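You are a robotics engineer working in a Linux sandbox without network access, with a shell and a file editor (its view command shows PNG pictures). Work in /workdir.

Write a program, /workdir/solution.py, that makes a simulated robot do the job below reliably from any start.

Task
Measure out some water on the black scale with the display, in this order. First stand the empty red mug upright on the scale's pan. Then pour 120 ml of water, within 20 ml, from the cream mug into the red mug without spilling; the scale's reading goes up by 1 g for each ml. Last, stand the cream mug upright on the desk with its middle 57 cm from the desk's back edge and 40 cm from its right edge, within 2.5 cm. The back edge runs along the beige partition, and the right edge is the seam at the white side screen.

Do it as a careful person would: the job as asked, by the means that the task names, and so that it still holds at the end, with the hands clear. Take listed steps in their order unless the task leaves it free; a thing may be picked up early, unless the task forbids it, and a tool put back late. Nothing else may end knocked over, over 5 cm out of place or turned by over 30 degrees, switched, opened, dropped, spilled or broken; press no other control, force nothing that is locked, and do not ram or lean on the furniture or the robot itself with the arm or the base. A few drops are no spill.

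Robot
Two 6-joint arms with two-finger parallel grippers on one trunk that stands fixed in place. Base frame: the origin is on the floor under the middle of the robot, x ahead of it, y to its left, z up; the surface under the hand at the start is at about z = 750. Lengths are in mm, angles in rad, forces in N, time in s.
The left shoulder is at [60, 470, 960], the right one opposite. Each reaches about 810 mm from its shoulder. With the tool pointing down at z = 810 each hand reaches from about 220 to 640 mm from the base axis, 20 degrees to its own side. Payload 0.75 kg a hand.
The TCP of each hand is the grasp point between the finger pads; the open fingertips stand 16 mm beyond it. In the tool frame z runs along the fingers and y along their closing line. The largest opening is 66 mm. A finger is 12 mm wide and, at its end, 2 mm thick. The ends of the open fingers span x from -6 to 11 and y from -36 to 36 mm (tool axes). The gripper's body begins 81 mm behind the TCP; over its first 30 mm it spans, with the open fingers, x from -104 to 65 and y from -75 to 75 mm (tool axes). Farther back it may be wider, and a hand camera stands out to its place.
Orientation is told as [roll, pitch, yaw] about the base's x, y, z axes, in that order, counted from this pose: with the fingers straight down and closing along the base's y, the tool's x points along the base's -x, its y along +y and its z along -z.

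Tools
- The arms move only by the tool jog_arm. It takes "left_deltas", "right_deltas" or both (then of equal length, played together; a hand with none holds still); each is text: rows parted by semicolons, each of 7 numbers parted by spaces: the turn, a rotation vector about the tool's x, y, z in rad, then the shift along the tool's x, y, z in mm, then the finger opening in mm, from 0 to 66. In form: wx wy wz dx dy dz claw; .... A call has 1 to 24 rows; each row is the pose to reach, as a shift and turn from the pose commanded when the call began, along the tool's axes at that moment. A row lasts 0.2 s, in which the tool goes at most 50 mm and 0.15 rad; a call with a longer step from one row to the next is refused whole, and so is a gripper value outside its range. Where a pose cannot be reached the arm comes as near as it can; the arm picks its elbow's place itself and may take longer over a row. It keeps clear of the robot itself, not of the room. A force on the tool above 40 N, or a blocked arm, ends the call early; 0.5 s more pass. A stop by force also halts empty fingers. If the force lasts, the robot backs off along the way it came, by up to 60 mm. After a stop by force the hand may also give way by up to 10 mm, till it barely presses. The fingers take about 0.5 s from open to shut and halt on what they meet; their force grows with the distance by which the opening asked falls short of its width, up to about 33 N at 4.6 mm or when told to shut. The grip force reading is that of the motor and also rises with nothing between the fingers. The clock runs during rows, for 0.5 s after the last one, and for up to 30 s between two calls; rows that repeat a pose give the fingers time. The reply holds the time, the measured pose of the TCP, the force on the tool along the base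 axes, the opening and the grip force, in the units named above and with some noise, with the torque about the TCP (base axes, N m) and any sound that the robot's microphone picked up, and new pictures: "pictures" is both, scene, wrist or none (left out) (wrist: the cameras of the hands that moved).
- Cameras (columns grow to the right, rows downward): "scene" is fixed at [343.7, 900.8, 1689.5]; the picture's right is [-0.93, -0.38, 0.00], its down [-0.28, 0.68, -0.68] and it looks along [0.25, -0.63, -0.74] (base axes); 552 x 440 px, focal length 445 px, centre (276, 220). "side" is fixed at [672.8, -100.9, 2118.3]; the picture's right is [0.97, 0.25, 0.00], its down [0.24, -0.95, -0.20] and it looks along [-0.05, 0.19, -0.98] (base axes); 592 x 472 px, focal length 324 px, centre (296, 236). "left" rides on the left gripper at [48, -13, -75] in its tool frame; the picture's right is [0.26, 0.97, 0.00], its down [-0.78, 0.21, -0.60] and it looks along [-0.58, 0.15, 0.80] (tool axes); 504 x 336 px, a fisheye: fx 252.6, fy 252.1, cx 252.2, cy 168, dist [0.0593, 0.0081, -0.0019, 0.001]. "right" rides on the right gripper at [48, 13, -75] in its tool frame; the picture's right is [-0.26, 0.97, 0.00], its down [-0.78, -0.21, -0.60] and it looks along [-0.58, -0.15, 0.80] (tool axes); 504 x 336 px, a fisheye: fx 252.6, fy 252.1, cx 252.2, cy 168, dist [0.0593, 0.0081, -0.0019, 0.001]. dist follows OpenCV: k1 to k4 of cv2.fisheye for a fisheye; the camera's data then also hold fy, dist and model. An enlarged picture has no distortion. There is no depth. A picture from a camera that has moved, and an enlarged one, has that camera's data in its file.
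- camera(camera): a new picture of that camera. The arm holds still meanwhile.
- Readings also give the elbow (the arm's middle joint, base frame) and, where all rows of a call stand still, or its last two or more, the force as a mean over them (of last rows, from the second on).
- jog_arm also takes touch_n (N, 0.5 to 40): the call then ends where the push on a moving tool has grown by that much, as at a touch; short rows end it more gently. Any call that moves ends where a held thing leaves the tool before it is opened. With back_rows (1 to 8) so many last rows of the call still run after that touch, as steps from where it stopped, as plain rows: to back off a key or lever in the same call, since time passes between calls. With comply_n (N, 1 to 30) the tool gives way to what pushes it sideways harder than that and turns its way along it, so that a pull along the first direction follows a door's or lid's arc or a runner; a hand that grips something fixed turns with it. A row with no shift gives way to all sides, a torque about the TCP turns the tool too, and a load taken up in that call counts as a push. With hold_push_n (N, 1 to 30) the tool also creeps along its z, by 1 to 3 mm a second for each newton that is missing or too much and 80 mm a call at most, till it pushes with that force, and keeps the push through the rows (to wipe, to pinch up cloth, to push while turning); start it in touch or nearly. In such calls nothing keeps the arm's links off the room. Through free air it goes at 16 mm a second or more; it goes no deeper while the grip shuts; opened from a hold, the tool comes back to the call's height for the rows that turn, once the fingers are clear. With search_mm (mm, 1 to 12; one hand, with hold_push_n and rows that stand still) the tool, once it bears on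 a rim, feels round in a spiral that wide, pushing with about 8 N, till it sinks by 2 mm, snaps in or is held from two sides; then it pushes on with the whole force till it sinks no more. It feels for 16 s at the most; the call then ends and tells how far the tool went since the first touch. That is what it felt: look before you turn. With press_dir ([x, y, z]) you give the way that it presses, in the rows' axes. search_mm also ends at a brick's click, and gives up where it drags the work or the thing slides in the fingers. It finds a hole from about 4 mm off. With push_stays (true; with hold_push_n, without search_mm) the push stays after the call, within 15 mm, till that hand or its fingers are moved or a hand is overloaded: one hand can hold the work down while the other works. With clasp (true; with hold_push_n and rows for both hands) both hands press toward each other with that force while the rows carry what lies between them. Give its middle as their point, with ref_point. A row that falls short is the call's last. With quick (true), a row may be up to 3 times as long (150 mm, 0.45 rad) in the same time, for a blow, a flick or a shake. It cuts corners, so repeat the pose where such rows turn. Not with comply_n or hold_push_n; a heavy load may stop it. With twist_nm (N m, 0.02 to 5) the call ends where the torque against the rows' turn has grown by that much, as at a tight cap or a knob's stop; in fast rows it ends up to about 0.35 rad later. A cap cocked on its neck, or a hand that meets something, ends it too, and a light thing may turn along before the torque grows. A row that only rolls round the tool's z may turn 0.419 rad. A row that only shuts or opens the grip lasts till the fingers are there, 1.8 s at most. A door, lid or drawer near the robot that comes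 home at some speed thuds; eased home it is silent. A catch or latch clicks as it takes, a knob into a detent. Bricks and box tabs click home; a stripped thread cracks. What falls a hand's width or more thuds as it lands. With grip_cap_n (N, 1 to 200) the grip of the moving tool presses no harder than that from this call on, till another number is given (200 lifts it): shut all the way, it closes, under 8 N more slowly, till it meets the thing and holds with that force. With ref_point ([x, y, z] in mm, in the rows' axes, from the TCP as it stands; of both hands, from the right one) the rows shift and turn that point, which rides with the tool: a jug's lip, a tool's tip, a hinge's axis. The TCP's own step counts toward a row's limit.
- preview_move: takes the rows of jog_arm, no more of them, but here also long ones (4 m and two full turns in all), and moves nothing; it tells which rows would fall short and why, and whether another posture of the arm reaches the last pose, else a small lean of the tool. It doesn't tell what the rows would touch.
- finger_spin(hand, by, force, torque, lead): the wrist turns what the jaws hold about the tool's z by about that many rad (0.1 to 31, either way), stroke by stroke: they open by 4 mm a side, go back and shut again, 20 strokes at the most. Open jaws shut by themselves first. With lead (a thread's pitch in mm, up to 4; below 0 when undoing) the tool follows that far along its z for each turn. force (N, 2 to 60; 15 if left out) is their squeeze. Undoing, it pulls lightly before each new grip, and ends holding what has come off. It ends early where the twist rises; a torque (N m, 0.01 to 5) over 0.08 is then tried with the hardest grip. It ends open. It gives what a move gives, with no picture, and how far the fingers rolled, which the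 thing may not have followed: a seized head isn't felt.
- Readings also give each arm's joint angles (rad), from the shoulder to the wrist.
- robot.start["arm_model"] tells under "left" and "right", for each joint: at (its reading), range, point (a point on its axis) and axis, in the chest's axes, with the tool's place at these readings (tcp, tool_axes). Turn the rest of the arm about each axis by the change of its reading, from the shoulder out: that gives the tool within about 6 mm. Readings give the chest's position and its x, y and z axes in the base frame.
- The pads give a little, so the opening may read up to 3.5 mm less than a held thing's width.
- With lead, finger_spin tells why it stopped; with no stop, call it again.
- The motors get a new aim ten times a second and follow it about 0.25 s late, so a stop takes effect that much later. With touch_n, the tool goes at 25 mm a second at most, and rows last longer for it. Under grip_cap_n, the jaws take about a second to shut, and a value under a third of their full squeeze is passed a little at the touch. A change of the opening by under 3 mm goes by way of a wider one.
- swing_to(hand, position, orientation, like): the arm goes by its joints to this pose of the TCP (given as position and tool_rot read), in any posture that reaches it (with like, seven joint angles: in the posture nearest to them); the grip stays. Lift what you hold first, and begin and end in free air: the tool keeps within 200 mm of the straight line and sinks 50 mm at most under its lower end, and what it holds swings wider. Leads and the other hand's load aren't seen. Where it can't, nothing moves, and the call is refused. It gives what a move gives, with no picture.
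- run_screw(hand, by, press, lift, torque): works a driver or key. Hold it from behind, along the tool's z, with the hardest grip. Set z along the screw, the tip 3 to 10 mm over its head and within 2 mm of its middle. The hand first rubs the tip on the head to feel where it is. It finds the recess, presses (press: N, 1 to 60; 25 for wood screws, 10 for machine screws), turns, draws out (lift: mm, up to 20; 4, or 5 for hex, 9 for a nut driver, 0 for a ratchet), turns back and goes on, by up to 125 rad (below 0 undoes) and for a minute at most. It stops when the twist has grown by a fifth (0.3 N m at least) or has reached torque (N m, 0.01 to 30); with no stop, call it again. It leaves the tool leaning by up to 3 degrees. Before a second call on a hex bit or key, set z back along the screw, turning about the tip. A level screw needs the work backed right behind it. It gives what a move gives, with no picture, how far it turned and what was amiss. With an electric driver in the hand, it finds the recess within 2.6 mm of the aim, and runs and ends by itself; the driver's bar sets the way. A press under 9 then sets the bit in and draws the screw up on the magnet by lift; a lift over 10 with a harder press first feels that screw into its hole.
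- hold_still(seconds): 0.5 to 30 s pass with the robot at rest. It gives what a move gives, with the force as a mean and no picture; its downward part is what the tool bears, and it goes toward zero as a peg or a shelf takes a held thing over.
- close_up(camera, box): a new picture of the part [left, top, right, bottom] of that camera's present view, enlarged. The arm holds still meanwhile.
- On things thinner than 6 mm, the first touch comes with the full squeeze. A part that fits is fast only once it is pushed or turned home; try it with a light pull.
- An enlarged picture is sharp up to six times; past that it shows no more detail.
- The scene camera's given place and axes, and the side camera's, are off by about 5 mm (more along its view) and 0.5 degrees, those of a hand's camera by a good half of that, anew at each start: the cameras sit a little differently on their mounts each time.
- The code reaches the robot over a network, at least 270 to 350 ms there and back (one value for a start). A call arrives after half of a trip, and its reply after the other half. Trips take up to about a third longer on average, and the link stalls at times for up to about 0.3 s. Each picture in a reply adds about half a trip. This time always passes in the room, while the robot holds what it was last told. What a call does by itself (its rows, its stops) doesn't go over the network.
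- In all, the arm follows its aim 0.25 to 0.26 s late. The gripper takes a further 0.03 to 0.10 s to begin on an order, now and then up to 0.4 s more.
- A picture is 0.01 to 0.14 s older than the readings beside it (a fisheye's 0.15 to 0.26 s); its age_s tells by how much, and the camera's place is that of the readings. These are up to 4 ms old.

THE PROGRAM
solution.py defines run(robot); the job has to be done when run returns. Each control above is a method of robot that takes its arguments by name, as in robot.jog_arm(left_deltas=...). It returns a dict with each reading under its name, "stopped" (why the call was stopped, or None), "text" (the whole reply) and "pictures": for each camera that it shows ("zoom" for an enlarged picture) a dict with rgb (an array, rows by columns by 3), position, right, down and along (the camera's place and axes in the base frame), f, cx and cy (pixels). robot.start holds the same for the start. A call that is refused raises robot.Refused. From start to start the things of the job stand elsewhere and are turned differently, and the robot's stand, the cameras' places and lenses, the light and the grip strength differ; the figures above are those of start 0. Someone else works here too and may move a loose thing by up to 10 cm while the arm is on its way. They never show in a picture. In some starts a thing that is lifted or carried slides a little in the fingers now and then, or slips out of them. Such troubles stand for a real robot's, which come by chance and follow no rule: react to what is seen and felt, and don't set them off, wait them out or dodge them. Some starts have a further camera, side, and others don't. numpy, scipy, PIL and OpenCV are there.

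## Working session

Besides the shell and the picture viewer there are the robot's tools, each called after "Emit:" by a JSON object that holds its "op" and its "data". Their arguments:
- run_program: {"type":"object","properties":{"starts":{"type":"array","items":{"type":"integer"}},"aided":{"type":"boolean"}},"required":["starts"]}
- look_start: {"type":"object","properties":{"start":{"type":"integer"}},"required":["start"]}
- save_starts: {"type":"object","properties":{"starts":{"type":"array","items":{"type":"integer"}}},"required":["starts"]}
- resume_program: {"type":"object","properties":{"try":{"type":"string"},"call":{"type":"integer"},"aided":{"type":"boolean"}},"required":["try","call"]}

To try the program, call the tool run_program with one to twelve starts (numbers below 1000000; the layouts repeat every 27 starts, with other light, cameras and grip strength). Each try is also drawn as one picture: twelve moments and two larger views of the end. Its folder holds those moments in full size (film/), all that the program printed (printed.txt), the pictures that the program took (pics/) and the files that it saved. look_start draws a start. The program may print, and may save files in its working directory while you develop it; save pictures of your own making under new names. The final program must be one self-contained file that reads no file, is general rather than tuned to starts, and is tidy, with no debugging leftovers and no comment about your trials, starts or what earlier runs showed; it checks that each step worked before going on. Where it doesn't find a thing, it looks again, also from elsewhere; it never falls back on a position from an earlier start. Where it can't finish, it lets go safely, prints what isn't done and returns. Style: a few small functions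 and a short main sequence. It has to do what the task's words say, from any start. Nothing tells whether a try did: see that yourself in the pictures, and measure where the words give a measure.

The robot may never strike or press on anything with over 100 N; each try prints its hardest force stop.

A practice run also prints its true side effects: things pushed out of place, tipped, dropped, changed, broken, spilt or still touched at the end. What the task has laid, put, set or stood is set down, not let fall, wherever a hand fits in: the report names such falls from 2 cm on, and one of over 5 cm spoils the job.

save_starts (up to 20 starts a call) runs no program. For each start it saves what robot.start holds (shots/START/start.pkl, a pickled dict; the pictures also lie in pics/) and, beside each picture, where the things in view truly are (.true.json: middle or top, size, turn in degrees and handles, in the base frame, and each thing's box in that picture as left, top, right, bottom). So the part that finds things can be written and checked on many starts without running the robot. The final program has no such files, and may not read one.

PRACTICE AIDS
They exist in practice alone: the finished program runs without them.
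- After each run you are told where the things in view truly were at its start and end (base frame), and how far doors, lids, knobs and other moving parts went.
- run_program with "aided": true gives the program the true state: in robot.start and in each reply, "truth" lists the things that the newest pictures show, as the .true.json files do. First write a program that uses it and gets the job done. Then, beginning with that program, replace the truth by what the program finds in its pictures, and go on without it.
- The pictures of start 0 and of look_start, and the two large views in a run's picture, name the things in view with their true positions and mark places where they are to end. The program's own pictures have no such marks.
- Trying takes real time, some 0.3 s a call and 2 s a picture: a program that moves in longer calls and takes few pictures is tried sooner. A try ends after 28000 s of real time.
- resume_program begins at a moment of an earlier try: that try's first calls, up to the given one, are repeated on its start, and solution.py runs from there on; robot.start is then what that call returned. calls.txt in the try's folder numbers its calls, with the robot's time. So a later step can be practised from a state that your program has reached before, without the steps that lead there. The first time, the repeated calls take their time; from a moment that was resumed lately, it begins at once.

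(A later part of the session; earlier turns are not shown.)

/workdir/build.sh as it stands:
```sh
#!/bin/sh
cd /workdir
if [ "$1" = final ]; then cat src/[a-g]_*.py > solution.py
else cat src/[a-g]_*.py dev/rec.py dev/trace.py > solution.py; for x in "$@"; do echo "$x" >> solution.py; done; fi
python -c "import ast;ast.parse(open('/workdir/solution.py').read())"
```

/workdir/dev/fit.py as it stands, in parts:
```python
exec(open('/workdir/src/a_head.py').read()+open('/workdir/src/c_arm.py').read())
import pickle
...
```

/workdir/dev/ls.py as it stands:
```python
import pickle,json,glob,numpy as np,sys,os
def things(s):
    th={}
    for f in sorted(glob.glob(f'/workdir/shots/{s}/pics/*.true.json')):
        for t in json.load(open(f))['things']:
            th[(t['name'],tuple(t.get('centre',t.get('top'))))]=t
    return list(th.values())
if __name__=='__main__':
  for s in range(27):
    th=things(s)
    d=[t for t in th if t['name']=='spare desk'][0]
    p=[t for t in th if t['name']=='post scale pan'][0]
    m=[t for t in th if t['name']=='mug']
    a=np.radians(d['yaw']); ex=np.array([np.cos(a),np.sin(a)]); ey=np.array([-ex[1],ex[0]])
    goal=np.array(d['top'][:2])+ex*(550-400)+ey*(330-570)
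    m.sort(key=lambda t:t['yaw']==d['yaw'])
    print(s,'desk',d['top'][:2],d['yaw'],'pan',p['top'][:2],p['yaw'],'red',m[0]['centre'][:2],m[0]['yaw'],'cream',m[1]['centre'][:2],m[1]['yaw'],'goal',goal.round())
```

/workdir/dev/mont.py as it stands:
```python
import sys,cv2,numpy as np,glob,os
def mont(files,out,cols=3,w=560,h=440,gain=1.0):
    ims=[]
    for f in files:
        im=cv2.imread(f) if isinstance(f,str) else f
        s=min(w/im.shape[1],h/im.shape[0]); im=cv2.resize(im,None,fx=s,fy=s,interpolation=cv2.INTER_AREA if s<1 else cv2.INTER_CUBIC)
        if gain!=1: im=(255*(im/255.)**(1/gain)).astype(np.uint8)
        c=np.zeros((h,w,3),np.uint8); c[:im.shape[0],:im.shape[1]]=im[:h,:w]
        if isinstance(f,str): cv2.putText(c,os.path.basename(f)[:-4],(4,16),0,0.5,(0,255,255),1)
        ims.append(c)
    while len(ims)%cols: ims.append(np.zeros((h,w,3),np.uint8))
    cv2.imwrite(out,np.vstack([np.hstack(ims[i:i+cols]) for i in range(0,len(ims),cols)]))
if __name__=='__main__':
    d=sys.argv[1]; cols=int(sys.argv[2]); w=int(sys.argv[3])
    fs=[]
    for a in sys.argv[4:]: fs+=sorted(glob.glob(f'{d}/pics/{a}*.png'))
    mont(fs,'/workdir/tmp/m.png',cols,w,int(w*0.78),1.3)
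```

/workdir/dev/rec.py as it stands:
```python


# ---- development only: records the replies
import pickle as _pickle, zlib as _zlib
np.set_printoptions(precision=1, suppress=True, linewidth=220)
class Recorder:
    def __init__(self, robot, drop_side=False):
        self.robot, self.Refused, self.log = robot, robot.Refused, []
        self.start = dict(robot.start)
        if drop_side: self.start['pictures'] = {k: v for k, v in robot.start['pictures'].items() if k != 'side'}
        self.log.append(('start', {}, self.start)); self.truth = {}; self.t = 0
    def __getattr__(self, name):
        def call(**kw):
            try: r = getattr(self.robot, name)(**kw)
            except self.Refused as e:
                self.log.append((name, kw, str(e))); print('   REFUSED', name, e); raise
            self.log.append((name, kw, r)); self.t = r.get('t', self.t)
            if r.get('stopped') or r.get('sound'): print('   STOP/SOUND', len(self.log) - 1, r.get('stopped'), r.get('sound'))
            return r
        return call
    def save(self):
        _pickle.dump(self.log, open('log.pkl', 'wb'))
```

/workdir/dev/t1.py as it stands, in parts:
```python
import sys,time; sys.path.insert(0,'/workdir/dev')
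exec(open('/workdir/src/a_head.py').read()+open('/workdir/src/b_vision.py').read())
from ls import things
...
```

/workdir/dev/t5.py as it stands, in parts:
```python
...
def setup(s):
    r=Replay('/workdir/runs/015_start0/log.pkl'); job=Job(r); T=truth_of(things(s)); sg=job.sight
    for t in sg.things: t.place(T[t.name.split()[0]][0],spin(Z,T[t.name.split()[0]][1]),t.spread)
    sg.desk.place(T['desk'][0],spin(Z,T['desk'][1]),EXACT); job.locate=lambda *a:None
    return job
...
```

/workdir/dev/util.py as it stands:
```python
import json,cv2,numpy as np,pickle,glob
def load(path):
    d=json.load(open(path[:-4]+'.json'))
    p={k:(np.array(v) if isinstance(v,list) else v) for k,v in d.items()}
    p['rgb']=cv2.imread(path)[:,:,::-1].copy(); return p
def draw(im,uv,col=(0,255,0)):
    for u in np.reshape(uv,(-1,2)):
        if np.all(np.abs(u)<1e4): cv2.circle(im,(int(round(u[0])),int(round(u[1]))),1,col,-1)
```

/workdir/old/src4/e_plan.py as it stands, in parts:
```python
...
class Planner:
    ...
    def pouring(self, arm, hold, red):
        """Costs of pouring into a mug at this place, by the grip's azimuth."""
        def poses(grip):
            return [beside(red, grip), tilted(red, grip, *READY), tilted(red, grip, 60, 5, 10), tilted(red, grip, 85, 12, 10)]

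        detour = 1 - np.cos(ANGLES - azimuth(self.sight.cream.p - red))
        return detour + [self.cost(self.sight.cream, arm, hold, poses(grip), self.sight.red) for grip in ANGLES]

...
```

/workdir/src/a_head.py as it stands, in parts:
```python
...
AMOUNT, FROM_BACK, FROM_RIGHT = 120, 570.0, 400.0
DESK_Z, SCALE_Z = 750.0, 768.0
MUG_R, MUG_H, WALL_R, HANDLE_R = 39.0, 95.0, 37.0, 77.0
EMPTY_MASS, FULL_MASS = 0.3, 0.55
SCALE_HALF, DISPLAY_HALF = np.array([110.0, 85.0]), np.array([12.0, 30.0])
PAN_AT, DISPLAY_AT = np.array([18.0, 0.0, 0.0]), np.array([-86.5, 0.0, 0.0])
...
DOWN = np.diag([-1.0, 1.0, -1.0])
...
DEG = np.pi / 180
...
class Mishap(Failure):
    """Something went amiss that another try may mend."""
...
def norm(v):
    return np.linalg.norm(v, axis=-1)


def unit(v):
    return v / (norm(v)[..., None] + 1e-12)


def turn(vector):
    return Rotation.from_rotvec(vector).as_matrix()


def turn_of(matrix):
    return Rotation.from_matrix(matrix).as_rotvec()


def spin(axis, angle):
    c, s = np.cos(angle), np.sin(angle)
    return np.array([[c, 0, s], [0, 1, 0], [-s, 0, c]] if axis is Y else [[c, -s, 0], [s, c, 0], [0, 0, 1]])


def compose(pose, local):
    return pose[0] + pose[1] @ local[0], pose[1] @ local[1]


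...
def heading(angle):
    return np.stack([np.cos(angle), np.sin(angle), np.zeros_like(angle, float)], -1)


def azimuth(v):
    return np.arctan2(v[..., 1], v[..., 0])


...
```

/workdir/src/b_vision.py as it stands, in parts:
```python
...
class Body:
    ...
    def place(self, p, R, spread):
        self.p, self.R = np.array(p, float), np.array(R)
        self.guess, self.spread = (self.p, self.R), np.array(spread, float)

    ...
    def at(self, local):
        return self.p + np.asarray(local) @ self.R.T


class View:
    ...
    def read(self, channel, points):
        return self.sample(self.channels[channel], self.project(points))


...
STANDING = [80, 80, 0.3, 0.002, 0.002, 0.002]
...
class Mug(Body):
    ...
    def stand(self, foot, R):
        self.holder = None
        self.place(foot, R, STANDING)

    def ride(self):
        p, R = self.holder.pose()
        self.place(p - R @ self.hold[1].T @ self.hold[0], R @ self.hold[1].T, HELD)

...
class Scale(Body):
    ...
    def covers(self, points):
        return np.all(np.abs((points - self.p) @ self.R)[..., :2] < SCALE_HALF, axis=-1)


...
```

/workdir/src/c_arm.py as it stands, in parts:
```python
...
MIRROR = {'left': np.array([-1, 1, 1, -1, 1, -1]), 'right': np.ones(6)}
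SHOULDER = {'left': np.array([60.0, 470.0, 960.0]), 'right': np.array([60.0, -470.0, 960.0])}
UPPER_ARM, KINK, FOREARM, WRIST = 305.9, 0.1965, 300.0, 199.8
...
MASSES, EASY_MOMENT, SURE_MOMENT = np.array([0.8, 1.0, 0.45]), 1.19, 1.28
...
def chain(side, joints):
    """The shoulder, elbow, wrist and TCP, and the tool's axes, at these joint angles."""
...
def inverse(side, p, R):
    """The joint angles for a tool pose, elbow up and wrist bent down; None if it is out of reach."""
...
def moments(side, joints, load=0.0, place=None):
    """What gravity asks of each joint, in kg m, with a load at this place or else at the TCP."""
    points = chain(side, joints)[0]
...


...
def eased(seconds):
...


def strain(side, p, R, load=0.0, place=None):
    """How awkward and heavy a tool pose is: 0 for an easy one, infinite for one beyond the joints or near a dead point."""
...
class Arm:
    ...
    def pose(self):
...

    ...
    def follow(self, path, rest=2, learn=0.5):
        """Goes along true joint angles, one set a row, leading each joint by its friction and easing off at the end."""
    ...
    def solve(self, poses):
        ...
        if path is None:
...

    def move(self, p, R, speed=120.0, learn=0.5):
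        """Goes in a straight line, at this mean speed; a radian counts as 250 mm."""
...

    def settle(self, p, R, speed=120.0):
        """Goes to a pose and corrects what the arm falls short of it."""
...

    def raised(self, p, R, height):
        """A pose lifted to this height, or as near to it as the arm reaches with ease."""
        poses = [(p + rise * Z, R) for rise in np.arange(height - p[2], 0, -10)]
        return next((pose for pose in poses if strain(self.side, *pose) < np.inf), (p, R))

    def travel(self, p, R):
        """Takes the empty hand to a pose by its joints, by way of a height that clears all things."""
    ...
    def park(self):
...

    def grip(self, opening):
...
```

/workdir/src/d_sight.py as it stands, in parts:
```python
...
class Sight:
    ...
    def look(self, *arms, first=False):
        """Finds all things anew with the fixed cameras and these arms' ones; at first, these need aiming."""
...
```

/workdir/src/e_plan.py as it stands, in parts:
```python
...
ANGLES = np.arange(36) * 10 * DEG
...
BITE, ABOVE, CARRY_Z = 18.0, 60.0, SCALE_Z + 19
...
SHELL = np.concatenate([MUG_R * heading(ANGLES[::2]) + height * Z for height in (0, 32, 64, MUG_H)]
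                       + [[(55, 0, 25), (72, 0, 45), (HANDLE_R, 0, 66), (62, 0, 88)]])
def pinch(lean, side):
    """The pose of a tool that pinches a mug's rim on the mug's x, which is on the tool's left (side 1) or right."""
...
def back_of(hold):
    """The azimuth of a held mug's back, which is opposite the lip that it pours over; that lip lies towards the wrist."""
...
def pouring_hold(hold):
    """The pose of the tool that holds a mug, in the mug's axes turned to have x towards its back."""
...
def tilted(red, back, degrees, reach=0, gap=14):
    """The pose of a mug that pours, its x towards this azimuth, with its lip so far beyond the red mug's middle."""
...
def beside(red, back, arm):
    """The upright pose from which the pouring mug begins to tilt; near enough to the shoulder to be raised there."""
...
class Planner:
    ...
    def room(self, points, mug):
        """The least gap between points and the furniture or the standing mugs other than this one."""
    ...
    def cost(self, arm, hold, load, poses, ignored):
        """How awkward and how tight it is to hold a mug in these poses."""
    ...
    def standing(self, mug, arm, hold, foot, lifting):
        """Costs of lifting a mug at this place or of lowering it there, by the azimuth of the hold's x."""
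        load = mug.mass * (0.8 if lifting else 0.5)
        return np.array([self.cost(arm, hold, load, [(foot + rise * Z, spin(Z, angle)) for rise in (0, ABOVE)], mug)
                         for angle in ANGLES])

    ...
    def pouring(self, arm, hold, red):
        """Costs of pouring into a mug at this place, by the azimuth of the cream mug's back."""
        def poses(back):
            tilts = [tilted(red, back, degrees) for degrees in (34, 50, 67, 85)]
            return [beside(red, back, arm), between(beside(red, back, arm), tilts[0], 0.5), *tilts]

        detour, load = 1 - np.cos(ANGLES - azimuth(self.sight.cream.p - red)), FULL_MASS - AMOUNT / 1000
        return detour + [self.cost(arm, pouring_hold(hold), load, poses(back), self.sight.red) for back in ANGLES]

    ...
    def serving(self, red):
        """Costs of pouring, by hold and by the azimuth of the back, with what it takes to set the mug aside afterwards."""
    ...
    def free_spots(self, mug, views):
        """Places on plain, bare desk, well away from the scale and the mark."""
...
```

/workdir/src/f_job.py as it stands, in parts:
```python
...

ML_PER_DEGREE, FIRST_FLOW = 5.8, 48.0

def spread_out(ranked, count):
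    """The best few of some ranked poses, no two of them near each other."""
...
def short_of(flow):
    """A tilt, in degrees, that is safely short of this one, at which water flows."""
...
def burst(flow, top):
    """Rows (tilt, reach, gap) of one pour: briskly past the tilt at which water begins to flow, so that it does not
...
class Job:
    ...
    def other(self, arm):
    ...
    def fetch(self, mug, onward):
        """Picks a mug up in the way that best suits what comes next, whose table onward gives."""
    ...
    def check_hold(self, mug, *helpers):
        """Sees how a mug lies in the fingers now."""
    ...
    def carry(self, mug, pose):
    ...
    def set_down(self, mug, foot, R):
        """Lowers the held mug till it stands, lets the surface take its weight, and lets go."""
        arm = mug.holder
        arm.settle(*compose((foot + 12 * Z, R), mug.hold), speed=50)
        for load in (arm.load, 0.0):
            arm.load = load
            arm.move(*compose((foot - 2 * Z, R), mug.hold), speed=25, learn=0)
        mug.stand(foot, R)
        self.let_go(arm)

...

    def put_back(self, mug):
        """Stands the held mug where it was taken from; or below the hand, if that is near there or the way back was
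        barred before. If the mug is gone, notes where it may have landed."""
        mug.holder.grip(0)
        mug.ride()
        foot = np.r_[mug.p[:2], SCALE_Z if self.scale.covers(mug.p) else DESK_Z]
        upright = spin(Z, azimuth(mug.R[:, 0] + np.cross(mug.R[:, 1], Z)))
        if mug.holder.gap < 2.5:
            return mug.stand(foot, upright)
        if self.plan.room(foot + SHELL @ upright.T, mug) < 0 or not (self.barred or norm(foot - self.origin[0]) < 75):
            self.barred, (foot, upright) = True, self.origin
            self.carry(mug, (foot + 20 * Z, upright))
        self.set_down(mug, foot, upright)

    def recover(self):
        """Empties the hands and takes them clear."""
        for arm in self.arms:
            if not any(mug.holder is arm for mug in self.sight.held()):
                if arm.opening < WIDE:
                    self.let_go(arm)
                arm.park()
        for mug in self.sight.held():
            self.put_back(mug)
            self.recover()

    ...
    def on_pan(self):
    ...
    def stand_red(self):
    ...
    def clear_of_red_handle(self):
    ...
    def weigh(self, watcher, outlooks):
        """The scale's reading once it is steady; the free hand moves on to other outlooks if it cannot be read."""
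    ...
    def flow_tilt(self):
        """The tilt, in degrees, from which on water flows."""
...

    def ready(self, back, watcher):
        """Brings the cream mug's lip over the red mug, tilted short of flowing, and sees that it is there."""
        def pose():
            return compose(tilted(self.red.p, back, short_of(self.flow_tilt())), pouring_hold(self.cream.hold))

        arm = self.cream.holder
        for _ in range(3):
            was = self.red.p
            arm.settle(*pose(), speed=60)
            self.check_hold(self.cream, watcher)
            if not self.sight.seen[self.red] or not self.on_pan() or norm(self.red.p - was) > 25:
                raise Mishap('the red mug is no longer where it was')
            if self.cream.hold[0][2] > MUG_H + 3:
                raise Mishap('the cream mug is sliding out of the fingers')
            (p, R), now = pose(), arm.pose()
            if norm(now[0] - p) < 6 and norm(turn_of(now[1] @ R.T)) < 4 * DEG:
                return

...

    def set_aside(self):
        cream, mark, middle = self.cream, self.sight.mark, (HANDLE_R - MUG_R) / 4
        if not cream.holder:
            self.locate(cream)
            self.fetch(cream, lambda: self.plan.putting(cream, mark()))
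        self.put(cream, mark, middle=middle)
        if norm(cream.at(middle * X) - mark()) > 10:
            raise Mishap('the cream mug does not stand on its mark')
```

```bash
cd /workdir/dev; cat > t13.py <<'E'
from t5 import *
np.set_printoptions(precision=2)
for s in (0,2):
    job=setup(s); plan=job.plan; arm=job.arms[0]
    pan=job.scale.at(PAN_AT); red=pan+24*unit((SHOULDER['left']-pan)*[1,1,0]); job.red.place(red,spin(Z,1.0),STANDING)
    for back in (-80*DEG,-90*DEG,-100*DEG,-110*DEG):
        hold=pouring_hold(pinch(42*DEG,-1)); job.cream.holder=arm
        rows=[(34,0,14)]+burst(48,67)
        js=np.array([inverse('left',*compose(tilted(red,back,*r),hold)) for r in rows])
        print(s,round(back/DEG),'q2',js[:,1]); print('      q3',js[:,2])
print(np.array(rows).T)
E
python t13.py
```

```text
0 -80 q2 [0.73 0.75 0.77 0.8  0.81 0.82 0.83 0.84 0.84 0.83 0.82 0.82 0.81 0.77 0.74 0.74 0.75 0.75 0.75 0.75]
      q3 [1.19 1.26 1.31 1.34 1.35 1.37 1.38 1.39 1.39 1.4  1.41 1.42 1.43 1.42 1.4  1.38 1.36 1.35 1.33 1.31]
0 -90 q2 [0.73 0.76 0.78 0.81 0.82 0.84 0.85 0.86 0.86 0.85 0.85 0.84 0.84 0.8  0.77 0.77 0.76 0.76 0.76 0.76]
      q3 [1.2  1.25 1.29 1.31 1.32 1.33 1.34 1.34 1.35 1.36 1.36 1.37 1.37 1.37 1.35 1.34 1.33 1.32 1.3  1.29]
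0 -100 q2 [0.75 0.78 0.81 0.85 0.86 0.87 0.89 0.9  0.9  0.9  0.89 0.89 0.89 0.85 0.81 0.81 0.8  0.8  0.8  0.8 ]
      q3 [1.16 1.2  1.23 1.24 1.25 1.25 1.26 1.26 1.26 1.26 1.27 1.27 1.27 1.27 1.26 1.26 1.25 1.24 1.24 1.23]
0 -110 q2 [0.79 0.83 0.87 0.9  0.92 0.94 0.95 0.97 0.97 0.96 0.96 0.96 0.96 0.92 0.88 0.87 0.87 0.86 0.86 0.85]
      q3 [1.08 1.11 1.13 1.13 1.13 1.13 1.13 1.12 1.12 1.12 1.12 1.12 1.12 1.13 1.13 1.13 1.12 1.12 1.12 1.12]
2 -80 q2 [0.73 0.74 0.76 0.78 0.79 0.8  0.81 0.82 0.82 0.81 0.8  0.79 0.79 0.75 0.72 0.72 0.73 0.73 0.73 0.74]
      q3 [1.2  1.28 1.33 1.37 1.39 1.4  1.41 1.43 1.44 1.45 1.46 1.47 1.48 1.47 1.44 1.42 1.4  1.38 1.36 1.34]
2 -90 q2 [0.71 0.73 0.75 0.78 0.79 0.8  0.81 0.83 0.82 0.81 0.81 0.8  0.8  0.76 0.73 0.73 0.73 0.73 0.73 0.73]
      q3 [1.24 1.3  1.35 1.38 1.39 1.4  1.41 1.42 1.43 1.44 1.44 1.45 1.46 1.45 1.43 1.41 1.4  1.38 1.37 1.35]
2 -100 q2 [0.71 0.74 0.77 0.8  0.81 0.82 0.84 0.85 0.85 0.84 0.84 0.83 0.83 0.79 0.75 0.75 0.75 0.75 0.75 0.75]
      q3 [1.24 1.29 1.32 1.34 1.35 1.36 1.36 1.37 1.37 1.38 1.39 1.39 1.4  1.39 1.38 1.37 1.36 1.35 1.33 1.32]
2 -110 q2 [0.73 0.77 0.8  0.83 0.85 0.86 0.88 0.89 0.89 0.89 0.88 0.88 0.88 0.84 0.8  0.8  0.79 0.79 0.78 0.78]
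      q3 [1.2  1.23 1.26 1.27 1.27 1.28 1.28 1.28 1.28 1.28 1.29 1.29 1.29 1.29 1.28 1.28 1.27 1.27 1.26 1.25]
[[34.   41.   48.   55.   58.   61.   64.   67.   67.   67.   67.   67.   67.   61.   55.   53.4  51.8  50.2  48.6  47.  ]
 [ 0.   -1.4  -2.81 -4.21 -4.21 -4.21 -3.41 -2.21 -0.21  2.44  5.09  7.74 10.39 11.39 11.39  9.11  6.84  4.56  2.28  0.  ]
 [14.   10.   10.   10.   10.   10.   10.   10.   10.   10.   10.   10.   10.   11.   12.   12.4  12.8  13.2  13.6  14.  ]]
```

```bash
cd /workdir/dev; cat > cmdq.py <<'E'
from replay import *
np.set_printoptions(precision=3,suppress=True,linewidth=220)
log=pickle.load(open(f'/workdir/runs/{sys.argv[1]}/log.pkl','rb')); a,b=int(sys.argv[2]),int(sys.argv[3]); side=sys.argv[4]
cmd=None
for i,(n,kw,r) in enumerate(log):
    if not isinstance(r,dict) or side+'_ft_force' not in r: continue
    rows=[]
    if n=='swing_to' and kw['hand']==side: cmd=(np.array(kw['position']),Rotation.from_euler('xyz',kw['orientation']).as_matrix()@DOWN)
    if n=='jog_arm' and side+'_deltas' in kw:
        rows=[compose(cmd,(x[3:6],turn(x[:3]))) for x in (np.array(t.split(),float) for t in kw[side+'_deltas'].split(';'))]; cmd=rows[-1]
    if a<=i<=b:
        q=np.delete(r[side+'_joint angles'],2); pts,R=chain(side,q); F=np.array(r[side+'_ft_force']); T=np.array(r[side+'_wrist_torque'])
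        ax=heading(q[0]*MIRROR[side][0]+np.pi/2)
        tau=[(np.cross((pts[3]-pts[k])/1000,F)+T)@ax for k in (0,1)]
        qc=inverse(side,*cmd)
        print(i,n[:4],f"t{r['t']:.0f}",'q',q[1:3],'err',(q-qc)[1:3],'tau',np.round(tau,1),'|F|',round(norm(F)),'M0',round(moments(side,q,0)[1],2),'STOP' if r.get('stopped') else '', np.array([inverse(side,*x)[1] for x in rows]).round(2).tolist() if len(sys.argv)>5 and rows else '')
E
python cmdq.py 025_start27 172 235 left x
```

```text
174 jog_ t324 q [0.517 1.482] err [0.044 0.011] tau [ 2.1 -2.1] |F| 15 M0 0.91  [0.51, 0.49, 0.47, 0.46, 0.45, 0.45, 0.45, 0.47]
175 jog_ t328 q [0.73  1.176] err [0.041 0.011] tau [3.1 1.6] |F| 5 M0 1.03  [0.49, 0.5, 0.51, 0.52, 0.54, 0.55, 0.58, 0.6, 0.63, 0.66, 0.68, 0.7, 0.71, 0.71, 0.71, 0.71, 0.69]
178 hold t331 q [0.73  1.178] err [0.041 0.013] tau [3.6 1.5] |F| 7 M0 1.03  
180 hold t332 q [0.73  1.178] err [0.041 0.013] tau [5.1 2.6] |F| 8 M0 1.03  
182 jog_ t336 q [0.764 1.127] err [0.044 0.01 ] tau [3.8 0.2] |F| 14 M0 1.05  [0.72, 0.73, 0.74, 0.75, 0.75, 0.75, 0.72]
185 hold t339 q [0.763 1.129] err [0.043 0.012] tau [4.4 1.1] |F| 12 M0 1.05  
187 hold t341 q [0.763 1.129] err [0.043 0.012] tau [4.9 1.8] |F| 11 M0 1.05  
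189 jog_ t348 q [0.822 1.215] err [0.062 0.012] tau [8.1 1.9] |F| 23 M0 1.05  [0.78, 0.8, 0.84, 0.85, 0.86, 0.88, 0.89, 0.85, 0.83, 0.82, 0.82, 0.81, 0.78, 0.74, 0.74, 0.74, 0.74, 0.73, 0.74, 0.74, 0.74, 0.76]
192 hold t350 q [0.82  1.215] err [0.06  0.012] tau [7.6 1.9] |F| 21 M0 1.05  
194 hold t352 q [0.819 1.216] err [0.059 0.013] tau [7.4 2.1] |F| 19 M0 1.05  
196 hold t356 q [0.817 1.216] err [0.057 0.013] tau [7.6 2.6] |F| 17 M0 1.05  
197 hold t357 q [0.817 1.216] err [0.057 0.013] tau [7.2 2.5] |F| 16 M0 1.05  
199 hold t360 q [0.815 1.218] err [0.055 0.015] tau [7.1 2.4] |F| 16 M0 1.05  
200 hold t361 q [0.813 1.218] err [0.053 0.015] tau [6.8 2.5] |F| 14 M0 1.05  
202 jog_ t364 q [0.812 1.218] err [0.051 0.013] tau [5.9 0.7] |F| 20 M0 1.05  [0.75, 0.74, 0.74, 0.74, 0.74, 0.76]
203 jog_ t366 q [0.812 1.218] err [0.056 0.013] tau [6.6 4. ] |F| 10 M0 1.05  [0.74, 0.73, 0.73, 0.73, 0.73, 0.76]
204 jog_ t368 q [0.81  1.204] err [0.058 0.001] tau [6.8 2.9] |F| 13 M0 1.05  [0.74, 0.73, 0.73, 0.73, 0.73, 0.75]
207 hold t371 q [0.808 1.204] err [0.056 0.001] tau [6.3 2.7] |F| 12 M0 1.05  
209 hold t373 q [0.808 1.204] err [0.056 0.001] tau [5.8 2.4] |F| 11 M0 1.05  
211 jog_ t379 q [0.796 1.223] err [0.041 0.008] tau [3.7 0.6] |F| 12 M0 1.04  [0.8, 0.83, 0.86, 0.87, 0.83, 0.81, 0.81, 0.81, 0.81, 0.76, 0.73, 0.73, 0.73, 0.73, 0.75, 0.77, 0.77, 0.77, 0.76]
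214 hold t382 q [0.796 1.223] err [0.041 0.008] tau [3.7 1.6] |F| 7 M0 1.04  
216 hold t384 q [0.796 1.223] err [0.041 0.008] tau [3.3 1.4] |F| 6 M0 1.04  
218 hold t387 q [0.794 1.223] err [0.039 0.008] tau [3.3 1.5] |F| 6 M0 1.04  
219 hold t388 q [0.794 1.223] err [0.039 0.008] tau [3.5 1.8] |F| 6 M0 1.04  
221 hold t391 q [0.794 1.225] err [0.039 0.01 ] tau [3.6 1.7] |F| 6 M0 1.04  
222 hold t392 q [0.794 1.225] err [0.039 0.01 ] tau [3.3 1.7] |F| 5 M0 1.04  
224 jog_ t395 q [0.789 1.271] err [ 0.331 -0.18 ] tau [-0.1  1.7] |F| 10 M0 1.03 STOP [0.72, 0.71, 0.7, 0.69, 0.67, 0.65, 0.63, 0.61, 0.59, 0.57, 0.55, 0.53, 0.51, 0.5, 0.49, 0.48, 0.47, 0.47, 0.46, 0.46, 0.46, 0.46, 0.46, 0.46]
225 swin t396 q [0.789 1.269] err [0.042 0.007] tau [3.3 1.2] |F| 7 M0 1.03  
226 jog_ t401 q [0.789 1.271] err [0.042 0.009] tau [3.5 1.6] |F| 6 M0 1.03  
227 jog_ t402 q [0.787 1.271] err [0.04  0.009] tau [4.2 1.9] |F| 7 M0 1.03  [0.75, 0.75, 0.75, 0.75]
228 jog_ t405 q [0.785 1.257] err [0.09  0.003] tau [12.9  2.2] |F| 39 M0 1.03  [0.7, 0.68, 0.67, 0.67, 0.67, 0.69]
229 jog_ t406 q [0.78  1.269] err [ 0.384 -0.132] tau [0.2 1.9] |F| 10 M0 1.03 STOP [0.69, 0.68, 0.67, 0.65, 0.62, 0.6, 0.57, 0.54, 0.51, 0.48, 0.46, 0.44, 0.42, 0.4, 0.39, 0.38, 0.38, 0.37, 0.37, 0.37, 0.37, 0.4]
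230 swin t407 q [0.78  1.269] err [0.042 0.009] tau [3.6 2.6] |F| 6 M0 1.03  
231 jog_ t409 q [0.78  1.269] err [0.042 0.009] tau [4.2 2.2] |F| 7 M0 1.03  [0.74, 0.74, 0.74, 0.74]
232 jog_ t415 q [1.026 0.646] err [ 0.045 -0.014] tau [5.8 6.5] |F| 25 M0 1.14  [0.71, 0.72, 0.73, 0.74, 0.74, 0.75, 0.76, 0.77, 0.78, 0.79, 0.81, 0.83, 0.85, 0.88, 0.9, 0.93, 0.95, 0.97, 0.99, 1.0, 1.01, 1.01, 1.01, 0.98]
233 jog_ t417 q [1.045 0.682] err [0.05  0.013] tau [ 1.8 -2.6] |F| 29 M0 1.14  [1.0, 1.01, 1.02, 1.02, 1.02, 1.02, 0.99]
234 jog_ t419 q [1.056 0.681] err [0.04  0.007] tau [6.  6.5] |F| 23 M0 1.14  [1.01, 1.03, 1.03, 1.04, 1.04, 1.04, 1.04, 1.02]
235 jog_ t422 q [1.058 0.693] err [0.032 0.016] tau [4.2 5. ] |F| 19 M0 1.14  [1.03, 1.04, 1.05, 1.05, 1.05, 1.05, 1.03]
```

```bash
cd /workdir; cp -r src old/src6; python - <<'E'
import re
def sub(f,a,b):
    s=open(f).read(); assert s.count(a)==1,(f,a,s.count(a)); open(f,'w').write(s.replace(a,b))
sub('src/c_arm.py','''    def raised(self, p, R, height):''','''    def overloaded(self, poses, load):
        """Whether the shoulder may be too weak to rise with this load in one of these poses."""
        return any(moments(self.side, joints, load)[1] > SURE_MOMENT for joints in self.solve(poses))

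    def spared(self, poses):
        """These poses, shifted a little inwards, or as far outwards as it takes for the shoulder not to rise."""
        joints, shifted = self.solve([self.pose()])[0], []
        for p, R in poses:
            elbow, wrist = chain(self.side, joints)[0][1] - SHOULDER[self.side], p - WRIST * R[:, 2] - SHOULDER[self.side]
            shift = norm(elbow[:2]) + np.sqrt(max(FOREARM ** 2 - (wrist[2] - elbow[2]) ** 2, 0)) - norm(wrist[:2])
            shifted.append((p + np.clip(shift, -7, 28) * heading(azimuth(wrist)), R))
            joints = self.solve(shifted)[-1]
        return shifted

    def swing(self, angle):
        """Turns the hand about the vertical through its wrist."""
        p, R = self.pose()
        turns = [spin(Z, angle * share) @ R for share in eased(abs(angle) / 0.25)]
        self.follow(self.solve([(p + WRIST * (S - R)[:, 2], S) for S in turns]), learn=0)

    def raised(self, p, R, height):''')
sub('src/e_plan.py','''        load = mug.mass * (0.8 if lifting else 0.5)
        return np.array([self.cost(arm, hold, load, [(foot + rise * Z, spin(Z, angle)) for rise in (0, ABOVE)], mug)
                         for angle in ANGLES])''','''        load, rises = (0.8 * mug.mass, (0, ABOVE)) if lifting else (0.5 * mug.mass, (0, CARRY_Z - foot[2]))
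        return np.array([self.cost(arm, hold, load, [(foot + rise * Z, spin(Z, angle)) for rise in rises], mug)
                         for angle in ANGLES])''')
sub('src/e_plan.py','''        detour, load = 1 - np.cos(ANGLES - azimuth(self.sight.cream.p - red)), FULL_MASS - AMOUNT / 1000
        return detour + [self.cost(arm, pouring_hold(hold), load, poses(back), self.sight.red) for back in ANGLES]''','''        detour = 1 - np.cos(ANGLES - azimuth(self.sight.cream.p - red))
        return detour + [self.cost(arm, pouring_hold(hold), POURED_MASS, poses(back), self.sight.red) for back in ANGLES]''')
sub('src/a_head.py','EMPTY_MASS, FULL_MASS = 0.3, 0.55','EMPTY_MASS, FULL_MASS, POURED_MASS = 0.3, 0.55, 0.43')
sub('src/f_job.py','''        for load in (arm.load, 0.0):
            arm.load = load
            arm.move(*compose((foot - 2 * Z, R), mug.hold), speed=25, learn=0)
''','''        with contextlib.suppress(Mishap):
            for arm.load in (arm.load, 0.0):
                arm.move(*compose((foot - 2 * Z, R), mug.hold), speed=25, learn=0)
''')
s=open('src/f_job.py').read()
a=s.index('    def put_back'); b=s.index('    def recover')
s=s[:a]+'''    def put_back(self, mug):
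        """Stands the held mug where it was taken from; on the nearest free spot if the way back was barred before.
        If the mug is gone, notes where it may have landed."""
        mug.holder.grip(0)
        mug.ride()
        foot = np.r_[mug.p[:2], SCALE_Z if self.scale.covers(mug.p) else DESK_Z]
        upright = spin(Z, azimuth(mug.R[:, 0] + np.cross(mug.R[:, 1], Z)))
        if mug.holder.gap < 2.5:
            return mug.stand(foot, upright)
        if self.barred:
            spots = [spot for spot in self.plan.free_spots(mug, self.sight.look())
                     if self.plan.room(spot + SHELL @ upright.T, mug) > 10
                     and strain(mug.holder.side, *compose((spot, upright), mug.hold)) < np.inf]
            self.origin = min(spots, key=lambda spot: norm(spot - foot), default=self.origin[0]), upright
        if self.barred or norm(foot - self.origin[0]) > 75 or foot[2] > self.origin[0][2] + 5:
            self.barred, (foot, upright) = True, self.origin
            self.carry(mug, (foot + 20 * Z, upright))
        self.set_down(mug, foot, upright)

'''+s[b:]
a=s.index('    def ready'); b=s.index('    def set_aside')
s=s[:a]+'''    def pouring_poses(self, back, rows):
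        arm, hold = self.cream.holder, pouring_hold(self.cream.hold)
        poses = [compose(tilted(self.red.p, back, *row), hold) for row in rows]
        return arm.spared(poses) if arm.overloaded(poses, POURED_MASS) else poses

    def ready(self, back, watcher):
        """Brings the cream mug's lip over the red mug, tilted short of flowing, and sees that it is there."""
        arm, rows = self.cream.holder, [[short_of(self.flow_tilt())]]
        for _ in range(3):
            was = self.red.p
            arm.settle(*self.pouring_poses(back, rows)[0], speed=60)
            self.check_hold(self.cream, watcher)
            if not self.sight.seen[self.red] or not self.on_pan() or norm(self.red.p - was) > 25:
                raise Mishap('the red mug is no longer where it was')
            if self.cream.hold[0][2] > MUG_H + 3:
                raise Mishap('the cream mug is sliding out of the fingers')
            (p, R), now = self.pouring_poses(back, rows)[0], arm.pose()
            if norm(now[0] - p) < 6 and norm(turn_of(now[1] @ R.T)) < 4 * DEG:
                return

    def tip(self, back, watcher):
        """One pour, to a tilt that should about give what is missing; notes the tilt that it truly reached."""
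        arm, flow = self.cream.holder, self.flow_tilt()
        top = flow + min((AMOUNT - self.poured) / ML_PER_DEGREE, 19)
        path, steepest = arm.solve(self.pouring_poses(back, burst(flow, top))), self.pouring_poses(back, [[top]])[0][1]
        self.reached = None
        arm.follow(path, learn=0)
        self.check_hold(self.cream, watcher)
        self.reached = np.arccos((steepest @ self.cream.hold[1].T)[2, 2]) / DEG

    def withdraw(self, back):
        """Rights the cream mug beside the red one; first swings it nearer by the wrist if the shoulder needs that."""
        arm = self.cream.holder
        self.other(arm).park()
        if arm.overloaded([arm.pose()], arm.load):
            arm.swing(55 * DEG * np.sign(np.cross(arm.pose()[1][:, 2], heading(back))[2]))
        arm.move(*compose(beside(self.red.p, back, arm), pouring_hold(self.cream.hold)), speed=50)

    def measure_out(self, back):
        """Pours and weighs by turns till the amount is there; leaves the cream mug upright beside the red one."""
        cream, arm, watcher = self.cream, self.cream.holder, self.other(self.cream.holder)
        outlooks = spread_out(self.plan.outlooks(watcher, back), 4)
        if outlooks:
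            watcher.travel(*outlooks.pop(0))
        self.check_hold(cream, watcher)
        grams = self.weigh(watcher, outlooks)
        self.tare = self.tare or grams
        self.poured = grams - self.tare
        arm.move(*compose(beside(self.red.p, back, arm), pouring_hold(cream.hold)), speed=80)
        try:
            while self.poured < ENOUGH and self.flow_tilt() < 95:
                self.ready(back, watcher)
                self.tip(back, watcher)
                self.poured = self.weigh(watcher, outlooks) - self.tare
                arm.load = cream.mass = FULL_MASS - self.poured / 1000
        finally:
            self.withdraw(back)

    def pour(self):
        plan, red, cream = self.plan, self.red, self.cream
        self.stand_red()
        if self.poured >= ENOUGH:
            return
        self.fetch(cream, lambda: (plan.serving(red.p) + self.clear_of_red_handle()).min(1)[:, None] + plan.free_lip)
        costs = plan.pouring(cream.holder, cream.hold, red.p) + self.clear_of_red_handle()
        if costs.min() == np.inf:
            raise Mishap('the red mug cannot be reached with this hold')
        back = ANGLES[np.argmin(costs)]
        p, R = beside(red.p, back, cream.holder)
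        self.carry(cream, (np.r_[p[:2], CARRY_Z], R @ spin(Z, -back_of(cream.hold))))
        self.measure_out(back)

'''+s[b:]
s=s.replace('ML_PER_DEGREE, FIRST_FLOW = 5.8, 48.0','ML_PER_DEGREE, FIRST_FLOW, ENOUGH = 5.8, 48.0, AMOUNT - 12')
open('src/f_job.py','w').write(s)
E
cd dev; cat > t13.py <<'E'
from t5 import *
np.set_printoptions(precision=2)
for s in (0,2,9):
    job=setup(s); plan=job.plan; arm=job.arms[0]
    pan=job.scale.at(PAN_AT); red=pan+24*unit((SHOULDER['left']-pan)*[1,1,0]); job.red.place(red,spin(Z,1.0),STANDING)
    for back in (-90*DEG,-100*DEG):
        job.cream.hold=pinch(42*DEG,-1); hold=pouring_hold(job.cream.hold); job.cream.holder=arm
        rows=[(34,0,14)]+burst(48,67)+[(47,0,14)]+burst(67,70)
        arm.joints=inverse('left',*compose(beside(red,back,arm),hold))
        P=job.pouring_poses(back,rows)
        js=np.array([inverse('left',*p) for p in P])
        print(s,round(back/DEG),'q2',js[:,1]); print('      q3',js[:,2]); print('      M ',np.array([moments('left',j,.43)[1] for j in js])); print('  shift',np.array([norm(p[0]-compose(tilted(red,back,*r),hold)[0]) for p,r in zip(P,rows)]).round())
E
python t13.py; timeout 500 python t5.py 0 1 2 9 16 12 19 21 22 | cut -c1-420
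```

```text
0 R 2.4+2.3 l lean45 s-1 γ-160 M0.96/e1.84 | put [651. 146.] 2.3 h20 M1.27/e1.05 | C 2.5+2.5 r lean38 s1 γ-90 M1.31/e1.41 | put [403.  -7.] 0.1 h-90 M1.22/e1.54 | RELAYED | C 2.4+7.6 l lean45 s-1 γ-100 M1.23/e1.55 | pour 4.9 g-90 M1.25/e1.41 M1.34/e1.14 M1.32/e1.34 out 1.3 | put [551.  14.] 2.0 h-50 M1.35/e1.09 3s
1 R 1.8+0.4 l lean38 s-1 γ140 M1.09/e1.54 | put [574.  86.] 0.9 h70 M1.21/e1.16 | C 0.6+2.4 r lean30 s-1 γ90 M1.27/e1.40 | put [375. -35.] 0.0 h-100 M1.21/e1.47 | RELAYED | C 2.4+4.8 l lean45 s-1 γ-90 M1.24/e1.54 | pour 1.5 g-110 M1.11/e1.71 M1.25/e1.30 M1.26/e1.41 out 1.0 | put [481. -56.] 2.4 h-70 M1.36/e1.06 4s
2 R 2.4+1.7 l lean45 s-1 γ100 M1.01/e1.74 | put [593.  67.] 1.7 h110 M1.25/e1.09 | C 0.1+2.4 r lean15 s1 γ-80 M1.23/e1.40 | put [375. -35.] 0.0 h-120 M1.21/e1.43 | RELAYED | C 2.4+7.2 l lean45 s-1 γ-70 M1.24/e1.54 | pour 3.9 g-100 M1.23/e1.47 M1.32/e1.18 M1.30/e1.37 out 7.0 | put [481. -56.] 2.4 h-90 M1.36/e1.06 4s
9 R 2.3+0.7 l lean38 s1 γ-90 M1.08/e1.56 | put [581.  78.] 1.7 h160 M1.24/e1.09 | C 0.0+2.4 r lean15 s1 γ-80 M1.17/e1.53 | put [375. -35.] 0.0 h-120 M1.21/e1.43 | RELAYED | C 2.4+5.5 l lean45 s-1 γ-70 M1.24/e1.54 | pour 2.2 g-100 M1.18/e1.56 M1.28/e1.28 M1.27/e1.46 out 7.0 | put [481. -56.] 2.4 h-90 M1.36/e1.06 4s
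16 R 2.5+1.6 l lean45 s1 γ70 M1.04/e1.66 | put [592.  68.] 1.6 h0 M1.25/e1.11 | C 0.0+2.4 r lean15 s1 γ-90 M1.16/e1.56 | put [375. -35.] 0.0 h-110 M1.21/e1.43 | RELAYED | C 2.4+7.0 l lean45 s-1 γ-80 M1.24/e1.54 | pour 3.7 g-100 M1.22/e1.48 M1.32/e1.19 M1.30/e1.37 out 1.0 | put [481. -56.] 2.4 h-80 M1.36/e1.06 5s
12 R 0.0+0.0 l lean0 s-1 γ130 M0.81/e1.92 | put [547. 320.] 0.0 h100 M1.06/e1.35 | C 4.1+0.1 l lean38 s-1 γ-70 M1.36/e1.28 | pour 0.2 g-90 M1.13/e1.61 M0.95/e1.87 M0.96/e1.98 out 1.2 | put [430. 150.] 0.1 h-20 M1.05/e1.67 1s
19 R 0.3+0.0 l lean0 s1 γ-140 M0.82/e1.91 | put [385. 320.] 0.2 h160 M0.79/e1.91 | C 7.0+0.1 l lean45 s-1 γ-70 M1.37/e1.29 | pour 1.0 g-110 M0.66/e2.38 M0.55/e2.45 M0.64/e2.45 out 1.3 | put [380. 150.] 0.2 h-20 M0.97/e1.85 2s
21 R 0.0+0.0 l lean0 s-1 γ90 M0.88/e1.77 | put [389. 320.] 0.0 h150 M0.74/e2.00 | C 3.1+0.1 l lean38 s-1 γ-70 M1.33/e1.35 | pour 0.4 g-100 M0.75/e2.21 M0.56/e2.41 M0.62/e2.49 out 1.0 | put [380. 150.] 0.2 h-30 M0.95/e1.89 2s
22 R 0.0+0.0 l lean0 s-1 γ-140 M0.94/e1.65 | put [400. 320.] 0.0 h20 M0.77/e1.97 | C 3.4+0.1 l lean38 s-1 γ-70 M1.34/e1.32 | pour 0.5 g-90 M0.82/e2.09 M0.59/e2.41 M0.63/e2.55 out 1.0 | put [380. 150.] 0.2 h-30 M0.95/e1.89 2sTraceback (most recent call last):
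  File "/workdir/dev/t13.py", line 10, in <module>
    P=job.pouring_poses(back,rows)
  File "f_job", line 298, in pouring_poses
  File "c_arm", line 160, in spared
  File "c_arm", line 132, in solve
replay.Mishap: the left hand cannot reach [627.  79. 960.]
```

```bash
cd /workdir; python - <<'E'
s=open('src/c_arm.py').read()
a=s.index('    def overloaded'); b=s.index('    def swing')
s=s[:a]+'''    def overloaded(self, pose, load):
        """Whether the shoulder may be too weak to rise from this pose with this load."""
        joints = inverse(self.side, *pose)
        return joints is None or moments(self.side, joints, load)[1] > SURE_MOMENT

    def spared(self, poses):
        """These poses, shifted a little inwards, or as far outwards as it takes for the shoulder not to rise."""
        shifted = [self.pose()]
        for p, R in poses:
            joints = inverse(self.side, *shifted[-1])
            elbow = chain(self.side, self.joints if joints is None else joints)[0][1] - SHOULDER[self.side]
            wrist = p - WRIST * R[:, 2] - SHOULDER[self.side]
            shift = norm(elbow[:2]) + np.sqrt(max(FOREARM ** 2 - (wrist[2] - elbow[2]) ** 2, 0)) - norm(wrist[:2])
            shifted.append((p + np.clip(shift, -7, 28) * heading(azimuth(wrist)), R))
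        return shifted[1:]

'''+s[b:]
open('src/c_arm.py','w').write(s)
s=open('src/f_job.py').read()
s=s.replace("arm.overloaded([arm.pose()], arm.load)","arm.overloaded(arm.pose(), arm.load)")
s=s.replace('''        poses = [compose(tilted(self.red.p, back, *row), hold) for row in rows]
        return arm.spared(poses) if arm.overloaded(poses, POURED_MASS) else poses''','''        middling, *poses = (compose(tilted(self.red.p, back, *row), hold) for row in [[55], *rows])
        return arm.spared(poses) if arm.overloaded(middling, POURED_MASS) else poses''')
open('src/f_job.py','w').write(s)
E
cd dev; python t13.py
```

```text
0 -90 q2 [0.71 0.73 0.76 0.79 0.8  0.82 0.83 0.84 0.84 0.84 0.84 0.84 0.84 0.84 0.84 0.84 0.84 0.84 0.84 0.84 0.84 0.84 0.84 0.84 0.84 0.84 0.84 0.84 0.84 0.84 0.84 0.84 0.84 0.84 0.84 0.84 0.84]
      q3 [1.24 1.3  1.33 1.36 1.37 1.37 1.38 1.39 1.38 1.38 1.37 1.37 1.36 1.28 1.2  1.19 1.17 1.16 1.15 1.14 1.14 1.22 1.3  1.38 1.41 1.4  1.4  1.4  1.4  1.4  1.31 1.23 1.21 1.2  1.19 1.18 1.17]
      M  [1.31 1.31 1.31 1.3  1.3  1.3  1.3  1.3  1.3  1.3  1.3  1.3  1.3  1.33 1.35 1.36 1.36 1.37 1.37 1.37 1.37 1.35 1.33 1.3  1.29 1.29 1.29 1.29 1.29 1.29 1.32 1.35 1.35 1.35 1.36 1.36 1.36]
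  shift [ 7.  7.  7.  7.  7.  7.  7.  7.  6.  4.  2.  0.  2. 14. 23. 23. 24. 23. 23. 23. 23. 16.  8.  3.  6.  5.  4.  3.  2.  1. 13. 23. 23. 23. 22. 21. 20.]
0 -100 q2 [0.73 0.76 0.79 0.82 0.84 0.85 0.87 0.88 0.88 0.88 0.88 0.88 0.88 0.88 0.88 0.88 0.88 0.88 0.88 0.88 0.88 0.88 0.88 0.88 0.89 0.89 0.89 0.89 0.89 0.89 0.89 0.89 0.89 0.89 0.89 0.89 0.89]
      q3 [1.21 1.25 1.27 1.29 1.29 1.3  1.3  1.3  1.3  1.29 1.29 1.28 1.28 1.2  1.12 1.11 1.09 1.08 1.07 1.06 1.06 1.14 1.22 1.3  1.31 1.31 1.31 1.31 1.3  1.3  1.22 1.14 1.13 1.11 1.1  1.09 1.08]
      M  [1.31 1.3  1.3  1.3  1.3  1.3  1.3  1.3  1.3  1.3  1.31 1.31 1.31 1.33 1.35 1.36 1.36 1.37 1.37 1.37 1.37 1.35 1.33 1.3  1.3  1.3  1.3  1.3  1.3  1.3  1.33 1.35 1.35 1.36 1.36 1.36 1.37]
  shift [ 7.  7.  7.  7.  7.  7.  7.  7.  6.  5.  4.  2.  1. 11. 20. 21. 22. 23. 23. 23. 23. 15.  7.  5.  7.  6.  6.  5.  4.  4.  9. 20. 21. 21. 22. 22. 22.]
2 -90 q2 [0.69 0.71 0.73 0.76 0.77 0.78 0.8  0.81 0.81 0.81 0.81 0.81 0.81 0.81 0.81 0.81 0.81 0.81 0.81 0.81 0.81 0.81 0.81 0.81 0.81 0.81 0.81 0.81 0.81 0.81 0.81 0.81 0.81 0.81 0.81 0.81 0.81]
      q3 [1.28 1.35 1.39 1.42 1.43 1.44 1.45 1.46 1.46 1.45 1.45 1.44 1.44 1.35 1.27 1.26 1.24 1.23 1.22 1.2  1.2  1.29 1.37 1.46 1.48 1.48 1.48 1.47 1.47 1.47 1.38 1.3  1.28 1.27 1.26 1.25 1.24]
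      M  [1.31 1.3  1.3  1.3  1.29 1.29 1.29 1.29 1.29 1.29 1.29 1.29 1.29 1.32 1.35 1.35 1.35 1.36 1.36 1.36 1.36 1.34 1.32 1.29 1.28 1.28 1.28 1.28 1.28 1.28 1.31 1.34 1.34 1.35 1.35 1.35 1.36]
  shift [ 7.  7.  7.  7.  7.  7.  7.  7.  5.  3.  0.  2.  4. 17. 26. 26. 25. 25. 24. 22. 22. 17. 10.  2.  4.  3.  1.  0.  1.  2. 17. 27. 26. 25. 24. 22. 20.]
2 -100 q2 [0.69 0.72 0.74 0.78 0.79 0.8  0.82 0.83 0.83 0.83 0.83 0.83 0.83 0.83 0.83 0.83 0.83 0.83 0.83 0.83 0.83 0.83 0.83 0.83 0.83 0.83 0.83 0.83 0.83 0.83 0.83 0.83 0.83 0.83 0.83 0.83 0.83]
      q3 [1.28 1.33 1.36 1.39 1.39 1.4  1.41 1.41 1.41 1.4  1.4  1.39 1.39 1.31 1.23 1.21 1.2  1.18 1.17 1.16 1.16 1.25 1.33 1.41 1.43 1.43 1.43 1.43 1.42 1.42 1.33 1.25 1.24 1.22 1.21 1.2  1.19]
      M  [1.3  1.29 1.29 1.29 1.29 1.29 1.29 1.28 1.29 1.29 1.29 1.29 1.29 1.32 1.34 1.35 1.35 1.35 1.36 1.36 1.36 1.34 1.31 1.28 1.27 1.27 1.28 1.28 1.28 1.28 1.31 1.33 1.34 1.34 1.35 1.35 1.35]
  shift [ 7.  7.  7.  7.  7.  7.  7.  7.  6.  4.  2.  0.  2. 14. 24. 24. 25. 25. 25. 24. 24. 17.  9.  4.  7.  5.  5.  4.  3.  2. 12. 23. 24. 24. 23. 23. 22.]
9 -90 q2 [0.65 0.68 0.7  0.73 0.75 0.76 0.77 0.78 0.78 0.77 0.77 0.76 0.75 0.72 0.68 0.68 0.68 0.68 0.68 0.68 0.68 0.71 0.74 0.77 0.78 0.77 0.77 0.77 0.77 0.76 0.72 0.68 0.68 0.68 0.69 0.69 0.69]
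      q3 [1.34 1.4  1.44 1.47 1.48 1.49 1.5  1.51 1.52 1.52 1.53 1.54 1.55 1.54 1.52 1.5  1.49 1.47 1.46 1.44 1.44 1.49 1.52 1.54 1.54 1.55 1.55 1.56 1.56 1.57 1.56 1.54 1.53 1.51 1.5  1.48 1.46]
      M  [1.29 1.28 1.28 1.27 1.27 1.27 1.27 1.27 1.26 1.26 1.25 1.25 1.25 1.25 1.25 1.25 1.26 1.26 1.27 1.27 1.27 1.26 1.26 1.25 1.25 1.25 1.24 1.24 1.24 1.24 1.24 1.24 1.24 1.25 1.26 1.26 1.27]
  shift [0. 0. 0. 0. 0. 0. 0. 0. 0. 0. 0. 0. 0. 0. 0. 0. 0. 0. 0. 0. 0. 0. 0. 0. 0. 0. 0. 0. 0. 0. 0. 0. 0. 0. 0. 0. 0.]
9 -100 q2 [0.66 0.69 0.72 0.75 0.76 0.78 0.79 0.81 0.8  0.8  0.79 0.79 0.78 0.74 0.71 0.7  0.7  0.7  0.7  0.7  0.7  0.73 0.76 0.8  0.81 0.8  0.8  0.8  0.8  0.79 0.75 0.71 0.71 0.71 0.71 0.71 0.71]
      q3 [1.34 1.39 1.42 1.44 1.45 1.45 1.46 1.46 1.47 1.47 1.48 1.48 1.49 1.48 1.47 1.46 1.45 1.44 1.43 1.42 1.42 1.45 1.47 1.48 1.48 1.49 1.49 1.49 1.5  1.5  1.5  1.49 1.48 1.47 1.45 1.44 1.43]
      M  [1.27 1.27 1.27 1.27 1.27 1.27 1.27 1.26 1.26 1.26 1.26 1.25 1.25 1.25 1.25 1.25 1.25 1.26 1.26 1.26 1.26 1.26 1.26 1.26 1.25 1.25 1.25 1.25 1.25 1.25 1.24 1.24 1.25 1.25 1.25 1.26 1.26]
  shift [0. 0. 0. 0. 0. 0. 0. 0. 0. 0. 0. 0. 0. 0. 0. 0. 0. 0. 0. 0. 0. 0. 0. 0. 0. 0. 0. 0. 0. 0. 0. 0. 0. 0. 0. 0. 0.]
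```

```bash
cd /workdir; ./build.sh
```

```text
(no output)
```

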